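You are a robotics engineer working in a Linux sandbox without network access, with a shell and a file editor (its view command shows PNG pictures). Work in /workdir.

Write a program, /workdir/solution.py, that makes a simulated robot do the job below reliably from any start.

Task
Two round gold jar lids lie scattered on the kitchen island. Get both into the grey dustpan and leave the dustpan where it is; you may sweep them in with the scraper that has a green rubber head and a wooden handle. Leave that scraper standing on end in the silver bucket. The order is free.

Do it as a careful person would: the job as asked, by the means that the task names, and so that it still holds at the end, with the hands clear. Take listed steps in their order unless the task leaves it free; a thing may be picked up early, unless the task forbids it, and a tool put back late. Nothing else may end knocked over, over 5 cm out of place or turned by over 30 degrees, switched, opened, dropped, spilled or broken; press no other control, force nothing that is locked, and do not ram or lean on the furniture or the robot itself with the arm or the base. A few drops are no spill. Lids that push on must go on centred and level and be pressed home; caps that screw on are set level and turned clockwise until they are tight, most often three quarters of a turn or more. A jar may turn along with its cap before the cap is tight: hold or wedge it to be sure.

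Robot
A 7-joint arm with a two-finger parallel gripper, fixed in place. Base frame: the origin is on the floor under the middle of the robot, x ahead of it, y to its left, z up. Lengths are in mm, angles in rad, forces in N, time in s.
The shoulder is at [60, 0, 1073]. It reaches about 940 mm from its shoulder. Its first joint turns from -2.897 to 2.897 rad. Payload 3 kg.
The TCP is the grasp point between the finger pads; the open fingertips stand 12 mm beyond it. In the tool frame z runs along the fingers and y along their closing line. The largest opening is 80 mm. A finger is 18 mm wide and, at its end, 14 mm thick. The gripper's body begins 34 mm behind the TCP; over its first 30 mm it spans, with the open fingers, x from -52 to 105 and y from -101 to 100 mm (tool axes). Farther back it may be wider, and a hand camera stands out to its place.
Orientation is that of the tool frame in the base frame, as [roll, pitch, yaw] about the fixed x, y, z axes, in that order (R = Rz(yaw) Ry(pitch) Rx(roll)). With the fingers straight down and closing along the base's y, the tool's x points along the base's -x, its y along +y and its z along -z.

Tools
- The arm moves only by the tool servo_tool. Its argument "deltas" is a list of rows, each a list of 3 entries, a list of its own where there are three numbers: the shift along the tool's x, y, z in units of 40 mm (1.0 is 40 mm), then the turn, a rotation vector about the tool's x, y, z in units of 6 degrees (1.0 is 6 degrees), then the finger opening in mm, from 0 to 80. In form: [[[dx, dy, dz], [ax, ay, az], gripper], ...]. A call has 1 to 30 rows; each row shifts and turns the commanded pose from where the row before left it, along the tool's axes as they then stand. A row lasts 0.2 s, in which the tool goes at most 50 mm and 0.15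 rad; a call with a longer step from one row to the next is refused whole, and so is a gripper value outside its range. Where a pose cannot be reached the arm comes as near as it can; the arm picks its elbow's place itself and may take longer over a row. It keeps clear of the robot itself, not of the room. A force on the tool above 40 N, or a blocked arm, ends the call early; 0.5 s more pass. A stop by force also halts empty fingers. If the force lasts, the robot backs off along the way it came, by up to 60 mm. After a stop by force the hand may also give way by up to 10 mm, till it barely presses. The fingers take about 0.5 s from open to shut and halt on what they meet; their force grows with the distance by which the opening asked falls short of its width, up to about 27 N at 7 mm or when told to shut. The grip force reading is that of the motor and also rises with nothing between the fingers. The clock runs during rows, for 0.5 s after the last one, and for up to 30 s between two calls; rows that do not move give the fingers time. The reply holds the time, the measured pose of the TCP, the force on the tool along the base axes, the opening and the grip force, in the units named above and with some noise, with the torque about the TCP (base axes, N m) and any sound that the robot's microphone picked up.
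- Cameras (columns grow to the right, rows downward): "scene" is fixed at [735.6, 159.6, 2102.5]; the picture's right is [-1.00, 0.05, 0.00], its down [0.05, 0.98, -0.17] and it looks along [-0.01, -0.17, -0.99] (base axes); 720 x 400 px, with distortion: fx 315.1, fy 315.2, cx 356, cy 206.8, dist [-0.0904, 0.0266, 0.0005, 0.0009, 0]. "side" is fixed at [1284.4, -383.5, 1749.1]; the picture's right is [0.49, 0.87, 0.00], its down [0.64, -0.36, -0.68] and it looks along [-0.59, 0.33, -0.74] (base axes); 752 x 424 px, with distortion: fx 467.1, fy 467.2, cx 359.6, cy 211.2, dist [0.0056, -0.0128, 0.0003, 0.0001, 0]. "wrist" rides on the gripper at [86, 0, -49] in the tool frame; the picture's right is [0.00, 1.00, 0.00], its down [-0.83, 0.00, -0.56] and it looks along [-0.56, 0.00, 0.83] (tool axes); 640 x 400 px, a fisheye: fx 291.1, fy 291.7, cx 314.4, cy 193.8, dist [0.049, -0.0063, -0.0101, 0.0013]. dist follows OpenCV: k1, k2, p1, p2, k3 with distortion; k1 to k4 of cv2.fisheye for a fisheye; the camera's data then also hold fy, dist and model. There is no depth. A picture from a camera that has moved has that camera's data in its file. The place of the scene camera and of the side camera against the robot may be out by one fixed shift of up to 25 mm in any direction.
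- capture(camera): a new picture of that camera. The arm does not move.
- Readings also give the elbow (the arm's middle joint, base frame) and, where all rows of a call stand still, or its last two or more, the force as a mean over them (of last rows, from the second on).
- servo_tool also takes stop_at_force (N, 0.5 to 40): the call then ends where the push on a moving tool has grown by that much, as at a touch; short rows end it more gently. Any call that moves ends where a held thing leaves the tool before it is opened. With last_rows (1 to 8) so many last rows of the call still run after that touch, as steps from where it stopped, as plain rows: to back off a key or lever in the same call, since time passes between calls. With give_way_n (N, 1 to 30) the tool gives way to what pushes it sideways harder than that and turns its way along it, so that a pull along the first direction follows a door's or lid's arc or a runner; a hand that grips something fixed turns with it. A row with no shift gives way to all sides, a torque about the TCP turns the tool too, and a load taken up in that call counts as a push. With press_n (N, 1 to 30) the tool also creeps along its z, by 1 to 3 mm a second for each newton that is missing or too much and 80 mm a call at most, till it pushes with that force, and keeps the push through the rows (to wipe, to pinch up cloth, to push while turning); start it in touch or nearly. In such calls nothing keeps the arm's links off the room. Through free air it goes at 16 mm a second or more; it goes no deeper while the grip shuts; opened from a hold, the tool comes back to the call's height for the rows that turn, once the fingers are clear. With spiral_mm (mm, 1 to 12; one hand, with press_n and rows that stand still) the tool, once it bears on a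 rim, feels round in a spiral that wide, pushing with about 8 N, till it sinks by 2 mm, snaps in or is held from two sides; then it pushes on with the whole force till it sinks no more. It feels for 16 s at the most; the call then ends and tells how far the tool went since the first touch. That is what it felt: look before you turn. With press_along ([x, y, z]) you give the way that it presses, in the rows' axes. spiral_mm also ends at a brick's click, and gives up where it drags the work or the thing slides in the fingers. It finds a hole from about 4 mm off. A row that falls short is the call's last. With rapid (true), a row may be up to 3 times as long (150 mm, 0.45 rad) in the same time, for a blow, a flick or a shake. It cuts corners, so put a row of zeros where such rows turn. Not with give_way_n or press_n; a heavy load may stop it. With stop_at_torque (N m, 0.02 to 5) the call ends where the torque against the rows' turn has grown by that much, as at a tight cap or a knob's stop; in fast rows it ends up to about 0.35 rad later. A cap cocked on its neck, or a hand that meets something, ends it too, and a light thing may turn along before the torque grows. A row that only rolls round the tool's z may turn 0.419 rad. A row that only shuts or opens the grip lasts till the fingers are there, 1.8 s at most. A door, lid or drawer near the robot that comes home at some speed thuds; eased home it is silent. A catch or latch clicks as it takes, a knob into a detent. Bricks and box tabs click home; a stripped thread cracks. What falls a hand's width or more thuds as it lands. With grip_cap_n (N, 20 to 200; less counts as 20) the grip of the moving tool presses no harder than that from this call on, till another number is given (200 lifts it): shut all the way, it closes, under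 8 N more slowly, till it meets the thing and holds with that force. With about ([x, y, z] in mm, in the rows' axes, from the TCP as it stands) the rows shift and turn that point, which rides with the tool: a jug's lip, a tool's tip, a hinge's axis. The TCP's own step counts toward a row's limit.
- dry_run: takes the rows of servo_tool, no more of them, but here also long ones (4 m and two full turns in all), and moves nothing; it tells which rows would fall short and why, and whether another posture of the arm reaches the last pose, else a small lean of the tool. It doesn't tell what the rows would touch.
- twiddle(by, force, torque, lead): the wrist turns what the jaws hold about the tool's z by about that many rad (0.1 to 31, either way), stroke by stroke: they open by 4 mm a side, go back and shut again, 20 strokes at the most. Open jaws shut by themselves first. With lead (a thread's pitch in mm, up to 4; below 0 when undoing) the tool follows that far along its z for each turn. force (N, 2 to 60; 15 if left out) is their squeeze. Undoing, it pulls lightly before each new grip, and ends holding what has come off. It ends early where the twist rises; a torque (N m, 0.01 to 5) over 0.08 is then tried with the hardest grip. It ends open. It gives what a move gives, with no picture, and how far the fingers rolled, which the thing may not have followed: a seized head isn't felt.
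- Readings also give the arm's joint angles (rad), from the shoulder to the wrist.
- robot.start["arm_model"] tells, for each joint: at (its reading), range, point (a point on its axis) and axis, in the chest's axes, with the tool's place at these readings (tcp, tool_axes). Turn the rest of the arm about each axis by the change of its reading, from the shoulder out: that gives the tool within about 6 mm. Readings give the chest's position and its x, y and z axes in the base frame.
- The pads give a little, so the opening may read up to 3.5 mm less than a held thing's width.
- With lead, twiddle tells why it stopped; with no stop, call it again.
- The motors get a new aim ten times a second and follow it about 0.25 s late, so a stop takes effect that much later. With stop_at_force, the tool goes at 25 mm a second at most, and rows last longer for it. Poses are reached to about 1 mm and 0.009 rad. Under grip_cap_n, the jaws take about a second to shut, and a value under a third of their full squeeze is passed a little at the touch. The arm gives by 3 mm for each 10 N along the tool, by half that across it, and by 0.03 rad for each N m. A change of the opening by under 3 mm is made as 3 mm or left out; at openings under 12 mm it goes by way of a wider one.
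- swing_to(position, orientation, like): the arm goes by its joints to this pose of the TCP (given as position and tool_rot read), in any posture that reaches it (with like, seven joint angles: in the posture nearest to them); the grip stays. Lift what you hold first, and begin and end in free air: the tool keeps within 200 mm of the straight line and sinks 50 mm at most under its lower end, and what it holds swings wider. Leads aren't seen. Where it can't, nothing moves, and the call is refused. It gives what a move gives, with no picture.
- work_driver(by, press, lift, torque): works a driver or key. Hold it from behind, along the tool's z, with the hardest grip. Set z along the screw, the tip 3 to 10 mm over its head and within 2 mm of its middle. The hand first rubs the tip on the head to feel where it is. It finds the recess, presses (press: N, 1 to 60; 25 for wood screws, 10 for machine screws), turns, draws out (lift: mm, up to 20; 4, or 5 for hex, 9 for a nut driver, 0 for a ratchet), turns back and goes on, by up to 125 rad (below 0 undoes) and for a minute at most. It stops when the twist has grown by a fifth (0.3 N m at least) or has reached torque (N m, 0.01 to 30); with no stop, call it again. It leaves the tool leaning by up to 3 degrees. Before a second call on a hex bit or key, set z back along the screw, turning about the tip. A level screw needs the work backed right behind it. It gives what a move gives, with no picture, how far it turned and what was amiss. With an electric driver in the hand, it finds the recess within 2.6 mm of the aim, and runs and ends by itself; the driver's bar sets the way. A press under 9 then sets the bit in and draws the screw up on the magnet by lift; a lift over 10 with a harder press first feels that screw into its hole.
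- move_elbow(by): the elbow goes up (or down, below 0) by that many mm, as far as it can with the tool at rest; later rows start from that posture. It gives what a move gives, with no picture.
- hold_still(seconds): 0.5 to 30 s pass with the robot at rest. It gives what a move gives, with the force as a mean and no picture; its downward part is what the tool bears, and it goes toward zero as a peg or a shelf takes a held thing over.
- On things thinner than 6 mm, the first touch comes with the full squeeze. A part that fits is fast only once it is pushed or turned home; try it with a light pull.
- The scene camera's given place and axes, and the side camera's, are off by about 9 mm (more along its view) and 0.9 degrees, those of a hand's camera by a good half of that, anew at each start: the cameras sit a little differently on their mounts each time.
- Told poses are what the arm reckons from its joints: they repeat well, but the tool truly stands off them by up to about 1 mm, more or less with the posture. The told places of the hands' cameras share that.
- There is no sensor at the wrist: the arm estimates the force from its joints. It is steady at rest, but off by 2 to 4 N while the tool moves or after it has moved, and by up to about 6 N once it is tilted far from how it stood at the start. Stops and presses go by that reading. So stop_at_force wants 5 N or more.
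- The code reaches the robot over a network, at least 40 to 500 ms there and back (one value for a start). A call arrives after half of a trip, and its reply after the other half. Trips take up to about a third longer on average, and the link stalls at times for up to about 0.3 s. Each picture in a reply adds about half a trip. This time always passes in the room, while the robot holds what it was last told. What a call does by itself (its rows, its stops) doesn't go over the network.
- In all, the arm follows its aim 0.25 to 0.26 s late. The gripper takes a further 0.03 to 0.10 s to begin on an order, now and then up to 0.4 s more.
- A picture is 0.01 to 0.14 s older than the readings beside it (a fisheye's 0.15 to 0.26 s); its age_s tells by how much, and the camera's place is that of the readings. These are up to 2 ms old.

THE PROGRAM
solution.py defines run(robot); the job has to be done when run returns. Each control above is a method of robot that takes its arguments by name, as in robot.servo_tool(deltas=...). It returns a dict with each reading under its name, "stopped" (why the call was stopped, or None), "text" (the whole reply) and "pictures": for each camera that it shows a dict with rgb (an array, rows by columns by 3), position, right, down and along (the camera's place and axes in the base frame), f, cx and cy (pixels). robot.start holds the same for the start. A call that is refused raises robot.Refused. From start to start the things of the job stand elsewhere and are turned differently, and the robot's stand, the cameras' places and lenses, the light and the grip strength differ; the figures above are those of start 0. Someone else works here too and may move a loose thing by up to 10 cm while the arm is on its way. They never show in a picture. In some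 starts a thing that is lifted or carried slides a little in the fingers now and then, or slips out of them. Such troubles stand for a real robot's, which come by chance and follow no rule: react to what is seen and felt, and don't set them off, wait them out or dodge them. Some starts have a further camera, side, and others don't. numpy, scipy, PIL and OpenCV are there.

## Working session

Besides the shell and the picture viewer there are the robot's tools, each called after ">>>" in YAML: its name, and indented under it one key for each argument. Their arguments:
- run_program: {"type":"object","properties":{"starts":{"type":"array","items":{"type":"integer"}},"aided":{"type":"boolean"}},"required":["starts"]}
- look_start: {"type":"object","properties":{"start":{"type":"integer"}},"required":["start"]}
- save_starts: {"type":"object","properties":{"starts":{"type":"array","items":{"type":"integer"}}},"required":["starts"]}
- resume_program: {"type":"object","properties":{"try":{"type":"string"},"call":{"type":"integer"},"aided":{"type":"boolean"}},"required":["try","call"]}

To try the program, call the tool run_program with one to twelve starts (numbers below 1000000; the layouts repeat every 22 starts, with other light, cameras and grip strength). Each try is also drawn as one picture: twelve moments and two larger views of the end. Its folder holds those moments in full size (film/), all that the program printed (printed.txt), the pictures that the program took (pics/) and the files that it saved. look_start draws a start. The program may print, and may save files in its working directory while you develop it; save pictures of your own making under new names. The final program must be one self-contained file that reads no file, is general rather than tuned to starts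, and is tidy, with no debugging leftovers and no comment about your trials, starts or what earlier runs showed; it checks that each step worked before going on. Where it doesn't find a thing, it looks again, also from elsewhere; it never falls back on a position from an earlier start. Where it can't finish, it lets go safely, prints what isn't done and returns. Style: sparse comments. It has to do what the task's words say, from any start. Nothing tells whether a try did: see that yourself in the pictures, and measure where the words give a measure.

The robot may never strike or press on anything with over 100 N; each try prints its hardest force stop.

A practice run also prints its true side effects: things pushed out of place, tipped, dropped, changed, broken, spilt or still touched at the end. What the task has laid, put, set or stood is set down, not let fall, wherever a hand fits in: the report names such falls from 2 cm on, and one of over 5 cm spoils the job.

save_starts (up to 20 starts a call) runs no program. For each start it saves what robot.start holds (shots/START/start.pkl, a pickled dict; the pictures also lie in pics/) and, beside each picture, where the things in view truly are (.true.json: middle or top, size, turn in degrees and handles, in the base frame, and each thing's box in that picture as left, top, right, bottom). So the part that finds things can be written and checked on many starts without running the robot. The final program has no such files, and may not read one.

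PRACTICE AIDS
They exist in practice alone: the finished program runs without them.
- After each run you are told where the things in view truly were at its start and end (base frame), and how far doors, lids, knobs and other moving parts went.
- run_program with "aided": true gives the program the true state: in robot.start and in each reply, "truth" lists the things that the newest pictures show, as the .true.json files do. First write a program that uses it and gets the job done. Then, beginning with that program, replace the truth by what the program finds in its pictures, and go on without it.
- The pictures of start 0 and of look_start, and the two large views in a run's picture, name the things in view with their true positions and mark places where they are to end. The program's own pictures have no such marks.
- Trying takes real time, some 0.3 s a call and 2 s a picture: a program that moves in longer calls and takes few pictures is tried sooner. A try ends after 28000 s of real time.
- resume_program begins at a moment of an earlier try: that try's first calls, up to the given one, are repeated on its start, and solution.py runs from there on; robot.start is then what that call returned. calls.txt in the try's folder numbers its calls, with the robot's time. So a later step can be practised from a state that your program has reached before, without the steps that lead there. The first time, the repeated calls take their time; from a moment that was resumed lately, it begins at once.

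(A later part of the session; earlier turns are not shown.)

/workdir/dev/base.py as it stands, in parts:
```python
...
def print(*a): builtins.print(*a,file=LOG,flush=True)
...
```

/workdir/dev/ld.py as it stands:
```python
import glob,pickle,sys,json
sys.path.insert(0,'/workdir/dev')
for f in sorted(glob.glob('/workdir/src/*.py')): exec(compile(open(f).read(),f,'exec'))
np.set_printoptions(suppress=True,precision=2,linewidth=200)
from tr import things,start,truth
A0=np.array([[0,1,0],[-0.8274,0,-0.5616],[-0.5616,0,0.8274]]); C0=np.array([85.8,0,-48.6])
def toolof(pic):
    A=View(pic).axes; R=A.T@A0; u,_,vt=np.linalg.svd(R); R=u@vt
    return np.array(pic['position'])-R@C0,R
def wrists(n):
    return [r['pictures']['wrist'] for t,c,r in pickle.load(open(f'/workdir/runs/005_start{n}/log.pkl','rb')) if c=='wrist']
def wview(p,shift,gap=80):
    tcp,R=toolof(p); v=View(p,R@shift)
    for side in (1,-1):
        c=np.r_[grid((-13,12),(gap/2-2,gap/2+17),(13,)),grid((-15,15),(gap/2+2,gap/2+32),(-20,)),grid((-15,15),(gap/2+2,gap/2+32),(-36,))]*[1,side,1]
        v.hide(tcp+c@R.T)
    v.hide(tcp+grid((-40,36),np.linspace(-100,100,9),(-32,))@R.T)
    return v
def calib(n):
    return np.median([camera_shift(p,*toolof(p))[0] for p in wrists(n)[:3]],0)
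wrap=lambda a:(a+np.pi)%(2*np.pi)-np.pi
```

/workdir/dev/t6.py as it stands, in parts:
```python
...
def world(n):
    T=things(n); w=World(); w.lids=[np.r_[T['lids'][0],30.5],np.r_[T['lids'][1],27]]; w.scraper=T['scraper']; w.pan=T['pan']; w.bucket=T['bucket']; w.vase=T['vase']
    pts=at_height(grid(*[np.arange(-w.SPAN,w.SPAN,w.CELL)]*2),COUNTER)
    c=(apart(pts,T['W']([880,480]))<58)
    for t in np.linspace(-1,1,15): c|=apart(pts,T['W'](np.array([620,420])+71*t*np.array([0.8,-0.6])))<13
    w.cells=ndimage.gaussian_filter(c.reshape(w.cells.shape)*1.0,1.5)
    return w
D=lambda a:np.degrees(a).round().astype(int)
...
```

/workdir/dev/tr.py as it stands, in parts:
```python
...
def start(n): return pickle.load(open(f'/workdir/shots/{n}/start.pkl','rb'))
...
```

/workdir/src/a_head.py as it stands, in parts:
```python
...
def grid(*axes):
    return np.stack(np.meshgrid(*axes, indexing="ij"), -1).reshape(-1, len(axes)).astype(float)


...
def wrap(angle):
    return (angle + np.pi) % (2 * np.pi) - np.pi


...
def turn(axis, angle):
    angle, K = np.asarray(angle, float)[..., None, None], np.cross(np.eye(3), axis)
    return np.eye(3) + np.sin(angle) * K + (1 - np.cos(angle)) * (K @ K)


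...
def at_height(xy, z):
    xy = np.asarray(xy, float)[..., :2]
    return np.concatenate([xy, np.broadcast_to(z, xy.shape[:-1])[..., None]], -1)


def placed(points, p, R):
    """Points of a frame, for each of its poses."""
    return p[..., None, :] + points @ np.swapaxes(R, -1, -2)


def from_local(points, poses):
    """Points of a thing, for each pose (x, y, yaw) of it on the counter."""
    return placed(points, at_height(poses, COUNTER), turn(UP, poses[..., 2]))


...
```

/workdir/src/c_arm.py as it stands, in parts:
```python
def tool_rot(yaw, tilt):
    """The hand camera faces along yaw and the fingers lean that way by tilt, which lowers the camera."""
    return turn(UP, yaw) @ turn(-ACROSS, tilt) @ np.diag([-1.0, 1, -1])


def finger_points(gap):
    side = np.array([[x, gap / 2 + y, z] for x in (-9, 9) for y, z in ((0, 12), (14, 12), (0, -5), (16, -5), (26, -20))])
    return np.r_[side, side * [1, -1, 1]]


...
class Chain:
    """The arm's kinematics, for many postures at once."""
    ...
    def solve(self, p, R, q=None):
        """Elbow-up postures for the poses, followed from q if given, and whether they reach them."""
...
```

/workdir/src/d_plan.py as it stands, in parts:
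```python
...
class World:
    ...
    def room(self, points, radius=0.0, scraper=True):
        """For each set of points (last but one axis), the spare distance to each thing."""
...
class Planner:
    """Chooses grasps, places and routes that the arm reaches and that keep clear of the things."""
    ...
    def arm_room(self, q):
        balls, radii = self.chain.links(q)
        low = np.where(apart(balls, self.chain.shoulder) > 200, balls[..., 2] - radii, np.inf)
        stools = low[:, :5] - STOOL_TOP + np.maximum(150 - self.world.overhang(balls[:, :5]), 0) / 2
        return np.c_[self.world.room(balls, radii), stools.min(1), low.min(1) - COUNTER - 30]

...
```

```bash
cd /workdir; cat > dev/t8.py <<'E'
from t6 import *
yaw, tilt, roll = grid(np.arange(24) * np.pi / 12, np.arange(-0.9, 0.51, 0.1), np.arange(-5, 6) * 0.11).T
R = tool_rot(yaw, tilt) @ turn(np.array([1.0, 0, 0]), roll)
tips = placed(grid((-9, 9), (-14, 14), (12,)), np.zeros(3), R)
for n,spots in ((0,[(65,49),(40,38),(40,28),(10,38),(-20,30),(100,0),(40,0),(165,-10)]),(7,[(120,-55),(90,-50),(65,-45),(40,-35),(100,0)]),(6,[(120,-55),(90,-50),(100,0),(125,0)]),(8,[(40,35),(10,35),(70,45),(90,0)])):
    w=world(n); w.lids=[]; P=Planner(Chain(start(n)),w)
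    for s in spots:
        p=at_height(from_local(np.array([[*s,0.]]),w.scraper)[0]-tips.mean(1),COUNTER+1.5-tips[...,2].min(1))
        q,ok=P.chain.solve(p,R); hand=placed(np.r_[PALM,finger_points(0)],p,R)
        M=np.c_[w.room(hand,scraper=False)[:,1:3],P.arm_room(q)[:,[2,3,5,6]],hand[:,:len(PALM),2].min(1)-COUNTER-4]
        m=np.where(ok&(q[:,3]>0.56),M.min(1),-999); k=m.argmax()
        print(n,s,'best',m[k].round(),'hand(b,pl) arm(b,pl,stool,low) palm',M[k].round(),'yaw',D(wrap(yaw[k])),'tilt',D(tilt[k]),'roll',D(roll[k]),'q4 %.2f'%q[k,3],'n>0',(m>0).sum())
E
python dev/t8.py
```

```text
0 (65, 49) best -21.0 hand(b,pl) arm(b,pl,stool,low) palm [-21. 145.  48. 120.  -9.  16.  -5.] yaw 90 tilt -52 roll 6 q4 0.83 n>0 0
0 (40, 38) best -7.0 hand(b,pl) arm(b,pl,stool,low) palm [ -6. 143.  -4. 100.  -7.  58.   3.] yaw -150 tilt 0 roll -25 q4 0.77 n>0 0
0 (40, 28) best -3.0 hand(b,pl) arm(b,pl,stool,low) palm [ -3. 118.  14.  96.  -1.  55.   3.] yaw -105 tilt 23 roll -19 q4 0.80 n>0 0
0 (10, 38) best -15.0 hand(b,pl) arm(b,pl,stool,low) palm [-10. 127.  -6. 108. -12.  42. -15.] yaw -165 tilt -17 roll -32 q4 0.80 n>0 0
0 (-20, 30) best -20.0 hand(b,pl) arm(b,pl,stool,low) palm [-19. 124. -16. 151. -20. -18.  -5.] yaw 150 tilt -52 roll -6 q4 0.86 n>0 0
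0 (100, 0) best 7.0 hand(b,pl) arm(b,pl,stool,low) palm [ 10. 142.  46.  97.  33.  53.   7.] yaw -105 tilt 29 roll -6 q4 0.95 n>0 6
0 (40, 0) best 9.0 hand(b,pl) arm(b,pl,stool,low) palm [ 10. 113.  12. 108.  22.  61.   9.] yaw -105 tilt 11 roll -19 q4 0.93 n>0 8
0 (165, -10) best 9.0 hand(b,pl) arm(b,pl,stool,low) palm [  9. 180.  44. 167. 118.  52.   9.] yaw -90 tilt 29 roll 0 q4 1.46 n>0 25
7 (120, -55) best 14.0 hand(b,pl) arm(b,pl,stool,low) palm [ 66.  37. 120.  17. 115.  46.  14.] yaw -150 tilt -34 roll 6 q4 1.47 n>0 45
7 (90, -50) best 15.0 hand(b,pl) arm(b,pl,stool,low) palm [ 59.  49. 114.  15.  93.  46.  18.] yaw -150 tilt -34 roll 0 q4 1.34 n>0 50
7 (65, -45) best 18.0 hand(b,pl) arm(b,pl,stool,low) palm [44. 65. 96. 20. 69. 46. 18.] yaw -150 tilt -34 roll 0 q4 1.18 n>0 75
7 (40, -35) best 18.0 hand(b,pl) arm(b,pl,stool,low) palm [18. 83. 69. 20. 21. 53. 18.] yaw -135 tilt -29 roll -6 q4 0.86 n>0 52
7 (100, 0) best 21.0 hand(b,pl) arm(b,pl,stool,low) palm [ 21.  83.  77.  26. 100.  58.  22.] yaw -135 tilt -23 roll -6 q4 1.34 n>0 261
6 (120, -55) best 18.0 hand(b,pl) arm(b,pl,stool,low) palm [ 61.  36. 107.  27.  24.  46.  18.] yaw -90 tilt -34 roll 0 q4 0.79 n>0 26
6 (90, -50) best 4.0 hand(b,pl) arm(b,pl,stool,low) palm [ 53.  55. 111.  52.  16.  14.   4.] yaw -105 tilt -46 roll 0 q4 0.86 n>0 8
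6 (100, 0) best 22.0 hand(b,pl) arm(b,pl,stool,low) palm [22. 77. 81. 30. 51. 52. 24.] yaw -105 tilt -29 roll 0 q4 0.96 n>0 131
6 (125, 0) best 30.0 hand(b,pl) arm(b,pl,stool,low) palm [34. 68. 82. 33. 59. 58. 30.] yaw -90 tilt -23 roll 0 q4 0.95 n>0 224
8 (40, 35) best 8.0 hand(b,pl) arm(b,pl,stool,low) palm [ 11. 108.  29. 135.   8.  19.  11.] yaw 165 tilt -40 roll 0 q4 1.03 n>0 15
8 (10, 35) best 11.0 hand(b,pl) arm(b,pl,stool,low) palm [ 22. 107.  46. 139.  12.  36.  11.] yaw -180 tilt -40 roll 0 q4 1.06 n>0 23
8 (70, 45) best -6.0 hand(b,pl) arm(b,pl,stool,low) palm [ -3. 114.  -1. 143.  -6.  33.   2.] yaw -165 tilt -40 roll -13 q4 0.96 n>0 0
8 (90, 0) best -0.0 hand(b,pl) arm(b,pl,stool,low) palm [ -0. 105.  22.  99.   3.  55.   3.] yaw 90 tilt -23 roll 19 q4 0.85 n>0 0
```

```bash
cd /workdir; ls; wc -l src/*.py dev/*.py; cat src/a_head.py src/b_see.py
```

```text
dev
pics
runs
shots
solution.py
src
start0
   94 src/a_head.py
  244 src/b_see.py
  138 src/c_arm.py
  292 src/d_plan.py
   48 dev/base.py
   28 dev/cal1.py
   33 dev/cal2.py
   19 dev/cal3.py
   35 dev/cam.py
    8 dev/cams.py
   30 dev/col.py
   34 dev/kin.py
   12 dev/lay.py
   21 dev/ld.py
    9 dev/mont.py
    8 dev/mp.py
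   21 dev/shape.py
    9 dev/summ.py
   10 dev/t1.py
   14 dev/t2.py
    9 dev/t3.py
   23 dev/t4.py
   13 dev/t5.py
   30 dev/t6.py
   14 dev/t7.py
   12 dev/t8.py
   16 dev/tr.py
 1224 total
"""Puts the two jar lids into the dustpan and stands the scraper in the bucket.

Lengths are in mm and angles in rad, in the robot's base frame unless noted.
"""
import time
from types import SimpleNamespace

import cv2
import numpy as np
from scipy import ndimage
from scipy.sparse.csgraph import dijkstra
from scipy.spatial import ConvexHull
from scipy.spatial.transform import Rotation as Rot

COUNTER = 915.0
STOOL_TOP = 1085.0
LID_HEIGHT = 15.0
SCRAPER_HALF, SCRAPER_THICK, NECK = 140.0, 9.0, 57.0
DRAG_CENTRE, DRAG_RADIUS = 55.0, 80.0  # where along the scraper its friction acts, and how widely
RIM_Z, RIM_R, FLOOR_Z, FLOOR_R = COUNTER + 170, 90.0, COUNTER + 4, 76.0
PAN_HALF, PAN_DEPTH, PAN_WALL, PAN_SLOPE, PAN_FLOOR, LIP = 121.0, 213.0, 58.0, 151.0, 3.0, 45.0
PLANT_Z, PLANT_R = (1085.0, 1190.0), (60.0, 190.0)
OPEN = 80.0
PINCH = np.array([0.0, 0.0, 8.0])  # where the pads meet a flat thing, in tool axes
UP, ACROSS = np.array([0.0, 0.0, 1.0]), np.array([0.0, 1.0, 0.0])


class Failed(Exception):
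    """A step did not work out; the job may try it again."""


def grid(*axes):
    return np.stack(np.meshgrid(*axes, indexing="ij"), -1).reshape(-1, len(axes)).astype(float)


def with_turns(xy, count):
    return np.c_[xy.repeat(count, 0), np.tile(np.arange(count) * 2 * np.pi / count, len(xy))]


def ramp(x, low, high):
    return np.clip((x - low) / (high - low), 0, 1)


def wrap(angle):
    return (angle + np.pi) % (2 * np.pi) - np.pi


def toward(angle):
    return np.stack([np.cos(angle), np.sin(angle), np.zeros_like(angle)], -1)


def turn(axis, angle):
    angle, K = np.asarray(angle, float)[..., None, None], np.cross(np.eye(3), axis)
    return np.eye(3) + np.sin(angle) * K + (1 - np.cos(angle)) * (K @ K)


def apart(a, b):
    """Distance as seen from above."""
    return np.linalg.norm(np.asarray(a)[..., :2] - np.asarray(b)[..., :2], axis=-1)


def at_height(xy, z):
    xy = np.asarray(xy, float)[..., :2]
    return np.concatenate([xy, np.broadcast_to(z, xy.shape[:-1])[..., None]], -1)


def placed(points, p, R):
    """Points of a frame, for each of its poses."""
    return p[..., None, :] + points @ np.swapaxes(R, -1, -2)


def from_local(points, poses):
    """Points of a thing, for each pose (x, y, yaw) of it on the counter."""
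    return placed(points, at_height(poses, COUNTER), turn(UP, poses[..., 2]))


def to_local(points, pose):
    return (points - at_height(pose, COUNTER)) @ turn(UP, pose[2])


def climb(score, seeds, step, keep=5, rounds=14):
    """Pattern search from the best seeds. Returns the best point and its score."""
    if not len(seeds):
        return np.zeros(len(step)), -np.inf
    first = np.concatenate([score(seeds[k:k + 3000]) for k in range(0, len(seeds), 3000)])
    x = seeds[np.argsort(-first)[:keep]]
    moves = grid(*[(0, -1, 1)] * len(step)) * step
    for k in range(rounds):
        trial = x[:, None] + moves * 0.75 ** k
        value = score(trial.reshape(-1, len(step))).reshape(len(x), -1)
        x, best = trial[np.arange(len(x)), value.argmax(1)], value.max(1)
    return x[best.argmax()], best.max()


class View:
    """One hand-camera picture, its camera, and maps of the colours that matter."""

    def __init__(self, picture, shift=0):
        u, _, vt = np.linalg.svd(np.array([picture[k] for k in ("right", "down", "along")], float))
        self.axes = u @ vt
        self.place = np.array(picture["position"], float) + shift
        self.focal = np.array([picture["f"], picture.get("fy", picture["f"])])
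        self.centre = np.array([picture["cx"], picture["cy"]])
        self.dist = np.array(picture.get("dist", np.zeros(5)), float)
        self.fisheye = picture.get("model") == "fisheye"

        rgb = cv2.GaussianBlur(np.asarray(picture["rgb"], np.float32), (0, 0), 0.8) + 4
        rows, cols = np.indices(rgb.shape[:2])
        self.hidden = self.fisheye & (np.hypot(cols - self.centre[0], rows - self.centre[1]) > 312)
        grey, peak = rgb.mean(2), rgb.max(2)
        plain = rgb[(grey >= np.percentile(grey, 55)) & (peak <= max(245, np.percentile(peak, 80)))]
        log = np.log(rgb / np.median(plain / plain[:, 1:2], 0))
        red, yellow = log[..., 0] - log[..., 1], log[..., 1] - log[..., 2]
        self.light = log[..., 1] - np.log(np.median(plain[:, 1]))
        self.strength, self.hue = np.hypot(red, yellow), np.degrees(np.arctan2(yellow, red))
        self.gold = self.colour(78, 15, 0.5)
        self.wood = self.colour(58, 20, 0.35)
        self.green = self.colour(135, 25, 0.35)

    def colour(self, hue, width, strength):
        return ramp(self.strength, 0.08, strength) * ramp(np.abs(self.hue - hue), 1.5 * width, 0.5 * width)

    def clutter(self):
        """1 where the picture shows something else than bare counter."""
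        grey = np.uint8(255 * ramp(self.light, -2, 1))
        detail = np.abs(grey.astype(float) - cv2.medianBlur(grey, 21)) * 3 / 255
        return np.max([ramp(detail, 0.08, 0.18), ramp(self.strength, 0.13, 0.25), ramp(self.light, -0.7, -1)], 0)

    def project(self, points):
        x, y, z = np.moveaxis((points - self.place) @ self.axes.T, -1, 0)
        if self.fisheye:
            r = np.hypot(x, y) + 1e-9
            t = np.minimum(np.arctan2(r, z), 1.4)
            gain = t * np.polyval([*self.dist[3::-1], 1], t * t) / r
        else:
            z = np.maximum(z, 1)
            gain = np.polyval([*self.dist[1::-1], 1], np.minimum((x * x + y * y) / z ** 2, 2.5)) / z
        return np.stack([x * gain, y * gain], -1) * self.focal + self.centre

    def sample(self, image, points):
        """The image's values at these points; NaN where they can't be seen."""
        u, v = np.moveaxis(self.project(points), -1, 0)
        return ndimage.map_coordinates(np.where(self.hidden, np.nan, image), [v, u], order=1, cval=np.nan)

    def paint(self, canvas, corners, value):
        hull = cv2.convexHull(np.int32(16 * self.project(corners)))
        return cv2.fillConvexPoly(canvas, hull, value, shift=4)

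    def hide(self, corners):
        self.hidden = self.hidden | (self.paint(np.zeros(self.hidden.shape, np.uint8), corners, 1) > 0)

    def spots(self, image, z, level, spacing):
        """Places at height z where the image exceeds the level."""
        xy = grid(*[np.arange(-800, 800, spacing)] * 2) + self.place[:2]
        xy = xy[np.linalg.norm(xy, axis=1) < 1300]
        return xy[self.sample(image, at_height(xy, z)) > level]

    def contrast(self, image, points, normals, reach):
        """How much higher the image is just inside each edge point than just outside."""
        steps = [self.sample(image, points - d * normals) - self.sample(image, points + d * normals) for d in reach]
        return np.mean(steps, 0)

    def outline(self, image, poses, rows, reach):
        """Contrast along the silhouette of an upright-sided thing. Rows: x, y, normal's angle, height."""
        points = from_local(at_height(rows, 0), poses)
        normals = toward(poses[:, 2:3] + rows[:, 2])
        points[..., 2] += np.where(((self.place - points) * normals).sum(-1) > 0, 1, rows[:, 3])
        return self.contrast(image, points, normals, reach)


def edge(start, end, count):
    """Outline rows from start to end, each (x, y, height), with the outside on the right; mirrored in y."""
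    x, y, z = np.linspace(start, end, count).T
    angle = np.full(count, np.arctan2(start[0] - end[0], end[1] - start[1]))
    return np.r_[np.c_[x, y, angle, z], np.c_[x, -y, -angle, z]]


HEAD_EDGE = np.r_[edge((132, 26, 8), (62, 19, 8), 5), edge((140, 6, 8), (140, 18, 8), 2), edge((57, 15, 8), (57, 13, 8), 1)]
HANDLE_EDGE = np.r_[edge((45, 8.5, 8), (-132, 8.5, 8), 8), edge((-140, 3, 8), (-140, 2, 8), 1)]
PAN_FRONT = edge((0, 10, 2), (0, PAN_HALF - 8, 2), 6)
PAN_SIDES = np.r_[edge((-8, PAN_HALF, 4), (-PAN_SLOPE, PAN_HALF, PAN_WALL), 6),
                  edge((-175, PAN_HALF, PAN_WALL), (-200, PAN_HALF, PAN_WALL), 2)]
PAN_BACK = edge((-PAN_DEPTH, PAN_HALF - 12, PAN_WALL), (-PAN_DEPTH, 35, PAN_WALL), 3)
LIP_BACK = edge((-LIP, 95, 2), (-LIP, 10, 2), 4)
HEAD_SOLID = np.array([[x, side * y, z] for x, y, h in ((57, 18.5, 4), (133, 26.5, 4), (140, 21, 2.5))
                       for side in (-1, 1) for z in (-h, h)])
HANDLE_SOLID = grid((-SCRAPER_HALF, NECK), (-8.5, 8.5), (-4, 4))


def average(values):
    return np.nan_to_num(values).mean(-1)


def camera_shift(picture, tcp, R):
    """Where the hand camera truly sits against its told place (tool axes), judged by the open fingers."""
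    view = View(picture)
    marks = np.array([[9, 49.5, z, 0, -1, 0] for z in (-3, 0, 3, 6, 9)] + [[x, 49.5, -5, 0, 0, 1] for x in (-7, -4, -1, 2, 5, 7)]
                     + [[9, 54.5, z, 0, 1, 0] for z in (-2, 2, 6, 9)] + [[9, y, 11, 0, 0, 1] for y in (43, 46, 48, 51, 53)])
    marks = np.r_[marks, marks * [1, -1, 1, 1, -1, 1]]
    on_dark_pad = np.tile(np.arange(20) < 11, 2)

    def score(shifts):
        steps = view.contrast(view.light, tcp + (marks[:, :3] - shifts[:, None]) @ R.T, marks[:, 3:] @ R.T, (0.5, 1.2))
        return average(np.tanh(2 * np.where(on_dark_pad, steps, np.abs(steps))))

    return climb(score, grid(*[np.arange(-15, 15.1, 1.5)] * 3), (0.7, 0.7, 0.7))[0]


def find_lids(view):
    """A list of (x, y, radius) with their scores."""
    around = toward(np.linspace(0, 2 * np.pi, 24, endpoint=False))

    def score(lids):
        points = at_height(lids, COUNTER + 2)[:, None] + around * lids[:, 2, None, None]
        points[..., 2] += np.where(((view.place - points) * around).sum(-1) > 0, 0, LID_HEIGHT - 2)
        return average(view.contrast(view.gold, points, around, (1.5, 4, 9))) * (np.abs(lids[:, 2] - 29) < 6)

    found = []
    seeds = view.spots(view.gold, COUNTER + 8, 0.5, 6)
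    while len(found) < 4:
        lid, value = climb(score, np.c_[seeds, np.full(len(seeds), 29)], (4, 4, 2), keep=2)
        if value < 0.4:
            break
        found.append((lid, value))
        seeds = seeds[np.linalg.norm(seeds - lid[:2], axis=1) > 42]
    return found


def find_scraper(view):
    """The lying scraper's middle and the direction of its head, and a score."""
    def middle(heads):
        return heads - 100 * toward(heads[..., 2])

    def score(heads):
        head = average(view.outline(view.green, middle(heads), HEAD_EDGE, (1.5, 4, 10)))
        handle = average(view.outline(view.wood, middle(heads), HANDLE_EDGE, (1.5, 4, 8)))
        return (head + handle) / 4 + np.minimum(head, handle) / 2

    seeds = with_turns(view.spots(view.green * (view.light > -1.6), COUNTER + 8, 0.6, 12), 90)
    seeds = seeds[view.sample(view.wood, at_height(middle(seeds), COUNTER + 8)) > 0.3]
    head, value = climb(score, seeds, (5, 5, 0.03))
    return middle(head), value


def find_pan(view, near=None):
    """The middle of the lip's front edge and the direction of the mouth, and a score."""
    def score(poses):
        parts = [average(np.tanh(view.outline(-view.light, poses, rows, (2, 5, 12)) / level))
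                 for rows, level in ((PAN_FRONT, 0.8), (PAN_SIDES, 0.5), (PAN_BACK, 0.5), (LIP_BACK, 0.4))]
        return np.dot([0.35, 0.3, 0.1, 0.25], parts) - (0 if near is None else apart(poses, near) / 2000)

    seeds = with_turns(view.spots(-view.light, COUNTER + 2, 0.6, 14), 45)
    seeds += LIP / 2 * toward(seeds[:, 2])
    if near is not None:
        seeds = np.r_[seeds[(apart(seeds, near) < 150) & (np.cos(seeds[:, 2] - near[2]) > 0.7)], [near]]
    for x, y, brighter in ((20, 0, 0.5), (-80, 0, 0.1), (20, 70, 0.5), (20, -70, 0.5)):
        lip, beside = view.sample(view.light, from_local(np.array([[-LIP / 2, y, 2], [x, y, 2]]), seeds)).T
        seeds = seeds[~(beside - lip < brighter)]
    return climb(score, seeds, (6, 6, 0.05))


def find_bucket(view, near=None):
    """The bucket's middle, from the circle of its rim, and a score."""
    around = toward(np.linspace(0, 2 * np.pi, 48, endpoint=False))

    def score(places):
        rim = at_height(places, RIM_Z)[:, None] + (RIM_R - 1.5) * around
        across = np.abs(view.contrast(view.light, rim, around, (3,)))
        along = np.abs(view.contrast(view.light, rim, np.cross(UP, around), (3,)))
        return average((across - along) / (across + along + 0.12)) - (0 if near is None else apart(places, near) / 2000)

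    seeds = view.spots(view.light, RIM_Z, -np.inf, 6) if near is None else near + grid(*[np.arange(-130, 130, 4)] * 2)
    return climb(score, seeds, (3, 3), keep=12)


def find_vase(view):
    """The middle of the green vase that holds the bouquet, and a score."""
    green = view.colour(125, 35, 0.3) * (view.light < -0.4)
    angle = np.r_[np.linspace(-1.1, 1.1, 6), np.repeat([-np.pi / 2, np.pi / 2], 4)]
    height = np.r_[np.full(6, 3), np.tile([50, 85, 120, 155], 2)]

    def score(places):
        away = view.place[:2] - places
        normals = toward(np.arctan2(away[:, 1:], away[:, :1]) + angle)
        points = at_height(places, COUNTER)[:, None] + 46 * normals + height[:, None] * UP
        steps = view.contrast(green, points, normals, (6, 16))
        return np.minimum(average(steps[:, :6]), average(steps[:, 6:])) / 2 + average(steps) / 2

    return climb(score, view.spots(green, COUNTER + 20, 0.5, 10), (5, 5))


def in_hand(points, hold):
    """Scraper points in tool axes; hold = (x, z, angle about y) of the scraper's middle."""
    return points @ turn(ACROSS, hold[2]).T + [hold[0], 0, hold[1]]


def find_held(view, tcp, R, hold):
    """How the scraper lies between the fingers, which it may have slid through and pivoted in."""
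    gain = [np.where(view.hidden, 0, weight * (2 * image - 1)) for weight, image in ((3, view.wood), (1, view.green))]

    def moved(slide, rise, pivot):
        x, _, z = turn(ACROSS, pivot) @ (in_hand(np.array([slide, 0, rise]), hold) - PINCH) + PINCH
        return np.array([x, z, hold[2] + pivot])

    def match(change):
        canvas = np.zeros(view.hidden.shape, np.uint8)
        for value, solid in ((1, HANDLE_SOLID), (2, HEAD_SOLID)):
            view.paint(canvas, tcp + in_hand(solid, moved(*change)) @ R.T, value)
        return gain[0][canvas == 1].sum() + gain[1][canvas == 2].sum() - 15 * change[1] ** 2

    seeds = grid(np.arange(-24, 25, 6), (-2, 2), np.arange(-0.25, 1.1, 0.07))
    change, value = climb(lambda changes: np.array([match(c) for c in changes]), seeds, (3, 1.5, 0.04), keep=3, rounds=8)
    return moved(*change), value


def find_standing(views, bucket):
    """The head of a scraper that stands on the bucket's floor and leans on its rim, and a score."""
    def axis(poses):
        foot = at_height(bucket + poses[:, :2], FLOOR_Z)
        up = at_height(bucket, RIM_Z) + (RIM_R - 8) * toward(poses[:, 2]) - foot
        return foot, up / np.linalg.norm(up, axis=1, keepdims=True)

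    def score(poses):
        foot, up = axis(poses)
        head = foot[:, None] + np.linspace(208, 272, 5)[:, None] * up[:, None]
        values = []
        for view in views:
            side = np.cross(head - view.place, up[:, None])
            side *= 40 / np.linalg.norm(side, axis=-1, keepdims=True)
            beside = np.fmin(view.sample(view.green, head + side), view.sample(view.green, head - side))
            values.append(average(view.sample(view.green, head) - np.nan_to_num(beside)))
        return np.sort(values, 0)[-2:].min(0) * (apart(poses, (0, 0)) < FLOOR_R - 6)

    pose, value = climb(score, with_turns(grid(*[np.arange(-60, 61, 15)] * 2), 48), (8, 8, 0.07))
    foot, up = axis(pose[None])
    return (foot + 240 * up)[0], value
```

```bash
cd /workdir; cat src/c_arm.py
```

```text
def tool_rot(yaw, tilt):
    """The hand camera faces along yaw and the fingers lean that way by tilt, which lowers the camera."""
    return turn(UP, yaw) @ turn(-ACROSS, tilt) @ np.diag([-1.0, 1, -1])


def finger_points(gap):
    side = np.array([[x, gap / 2 + y, z] for x in (-9, 9) for y, z in ((0, 12), (14, 12), (0, -5), (16, -5), (26, -20))])
    return np.r_[side, side * [1, -1, 1]]


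PALM = np.r_[grid((-35, 0, 35), np.linspace(-102, 102, 11), (-36, -68, -100)), grid((-52,), (-40, 0, 40), (-42, -70, -100)),
             grid((55, 80, 103), (-25, 0, 25), (-52, -88)), grid((70,), (-25, 25), (-42,)), grid((-25, 25), (-95, 95), (-130,))]


class Chain:
    """The arm's kinematics, for many postures at once."""

    def __init__(self, start):
        model = start["arm_model"]
        frame, origin = np.array(start["chest axes"]), np.array(start["chest position"])
        self.at, self.limits = np.array(model["at"]), np.array(model["range"]).T
        self.points = origin + np.vstack([model["point"], model["tcp"]]) @ frame
        self.axes = np.array(model["axis"]) @ frame
        self.axes /= np.linalg.norm(self.axes, axis=1, keepdims=True)
        self.tool = Rot.from_matrix((np.array(model["tool_axes"]) @ frame).T).as_matrix()
        self.shoulder = self.points[1]

    def forward(self, q):
        R, shift = np.tile(np.eye(3), (len(q), 1, 1)), 0
        points, axes = [], []
        for point, axis, angle in zip(self.points, self.axes, (q - self.at).T):
            points.append(R @ point + shift)
            axes.append(R @ axis)
            R = R @ turn(axis, angle)
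            shift = points[-1] - R @ point
        return R @ self.points[7] + shift, R @ self.tool, np.stack(points, 1), np.stack(axes, 1)

    def bearing(self, p):
        return np.arctan2(p[..., 1] - self.shoulder[1], p[..., 0] - self.shoulder[0])

    def solve(self, p, R, q=None):
        """Elbow-up postures for the poses, followed from q if given, and whether they reach them."""
        steps = 24 if q is None else 14
        if q is None:
            q = np.tile([0, 0.3, 0, 1.7, 0, 1.0, 0], (len(p), 1))
            q[:, 0] = self.bearing(p)
            middle = self.limits[:, 6].mean()
            q[:, 6] = middle + wrap(q[:, 0] - np.arctan2(-R[:, 0, 1], R[:, 1, 1]) - middle)
        q = np.broadcast_to(q, (len(p), 7))
        for k in range(steps):
            tcp, now, points, axes = self.forward(q)
            error = np.c_[(p - tcp) / 400, Rot.from_matrix(R @ now.transpose(0, 2, 1)).as_rotvec()]
            J = np.concatenate([np.cross(axes, tcp[:, None] - points) / 400, axes], 2)
            pull = -q * (np.arange(7) == 2) * (0.5 if k < steps - 6 else 0)
            rest = error - np.einsum("nji,nj->ni", J, pull)
            step = pull + (J @ np.linalg.solve(J.transpose(0, 2, 1) @ J + 1e-3 * np.eye(6), rest[..., None]))[..., 0]
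            q = np.clip(q + step / np.maximum(1, 2 * np.abs(step).max(1, keepdims=True)), *self.limits)
        return q, np.linalg.norm(error, axis=1) < 0.002

    def links(self, q):
        """Middles and radii of balls that cover the arm; the first five are those round the elbow."""
        tcp, R, points, axes = self.forward(q)
        elbow, wrist, along, side = points[:, 3], points[:, 5], axes[:, 4], axes[:, 5]
        balls = [(self.shoulder + 240 * axes[:, 2], 60), (elbow + 55 * axes[:, 3], 62), (elbow - 55 * axes[:, 3], 62)]
        balls += [(wrist - d * along, 60) for d in (340, 280, 220)]
        balls += [(wrist - d * along + 80 * side, 38) for d in (165, 110, 60)]
        balls += [(wrist + d * side, 52) for d in (0, 40, 80)]
        balls += [(tcp - d * R[..., 2], 48) for d in (130, 170, 210, 250)]
        return np.stack([b[0] for b in balls], 1), np.array([b[1] for b in balls])


class Arm:
    """The robot's moves and readings."""

    def __init__(self, robot):
        self.robot, self.opening, self.load = robot, OPEN, None
        self.read(robot.start)
        self.shifts = [camera_shift(robot.start["pictures"]["wrist"], self.p, self.R)] if self.gap > OPEN - 1 else []

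    def read(self, reply):
        self.p, self.q = np.array(reply["position"], float), np.array(reply["joint angles"], float)
        self.R = Rot.from_euler("xyz", reply["tool_rot"]).as_matrix()
        self.gap, self.stopped = reply["finger_gap"], reply["stopped"]

    def check_load(self):
        if self.load is not None and (self.gap < 6 or "left the" in str(self.stopped)):
            self.load = None
            raise Failed("it slipped out of the fingers")

    def line(self, p, R=None, step=20.0, force=None):
        """A straight move, which ends at a push of that force if one is given. Returns whether it was stopped."""
        R = self.R if R is None else R
        start, shift, twist = self.R, p - self.p, Rot.from_matrix(self.R.T @ R).as_rotvec()
        count = int(max(np.linalg.norm(shift) / step, np.linalg.norm(twist) / 0.05)) + 1
        rows = [[(shift @ start @ Rot.from_rotvec(twist * k / count).as_matrix() / count / 40).tolist(),
                 (np.degrees(twist) / count / 6).tolist(), self.opening] for k in range(count)]
        for k in range(0, count, 30):
            self.read(self.robot.servo_tool(deltas=rows[k:k + 30], **({"stop_at_force": force} if force else {})))
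            self.check_load()
            if self.stopped:
                return True
        return False

    def reach(self, p, R=None, tolerance=4.0):
        """A slow straight move that must arrive without meeting anything."""
        for force in (6, 10):
            self.line(p, R, 5, force)
            if np.linalg.norm(self.p - p) < tolerance:
                return
        raise Failed("the hand was held up on its way")

    def touch(self, p):
        """Creeps toward p until the hand or its load meets something. Returns whether it did."""
        return self.line(p, step=1.5, force=5)

    def swing(self, p, R, q):
        self.read(self.robot.swing_to(position=p.tolist(), orientation=Rot.from_matrix(R).as_euler("xyz").tolist(), like=q.tolist()))
        self.check_load()
        if np.linalg.norm(self.p - p) > 12:
            raise Failed("the arm was stopped on its way")

    def grip(self, opening):
        self.opening = float(min(opening, OPEN))
        self.read(self.robot.servo_tool(deltas=[[[0, 0, 0], [0, 0, 0], self.opening]] * 3))

    def look(self, hide_load=True):
        time.sleep(0.4)
        picture = self.robot.capture(camera="wrist")["pictures"]["wrist"]
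        if self.gap > OPEN - 1 and len(self.shifts) < 5:
            self.shifts.append(camera_shift(picture, self.p, self.R))
        view = View(picture, self.R @ np.median(self.shifts, 0))
        finger = np.r_[grid((-12, 11), (-1, 17), (13,)), grid((-14, 14), (2, 32), (-20, -36))] + self.gap / 2 * ACROSS
        parts = [finger, finger * [1, -1, 1], grid((-40, 36), np.linspace(-100, 100, 9), (-32,))]
        for part in parts + ([self.load] if hide_load and self.load is not None else []):
            view.hide(placed(part, self.p, self.R))
        return view
```

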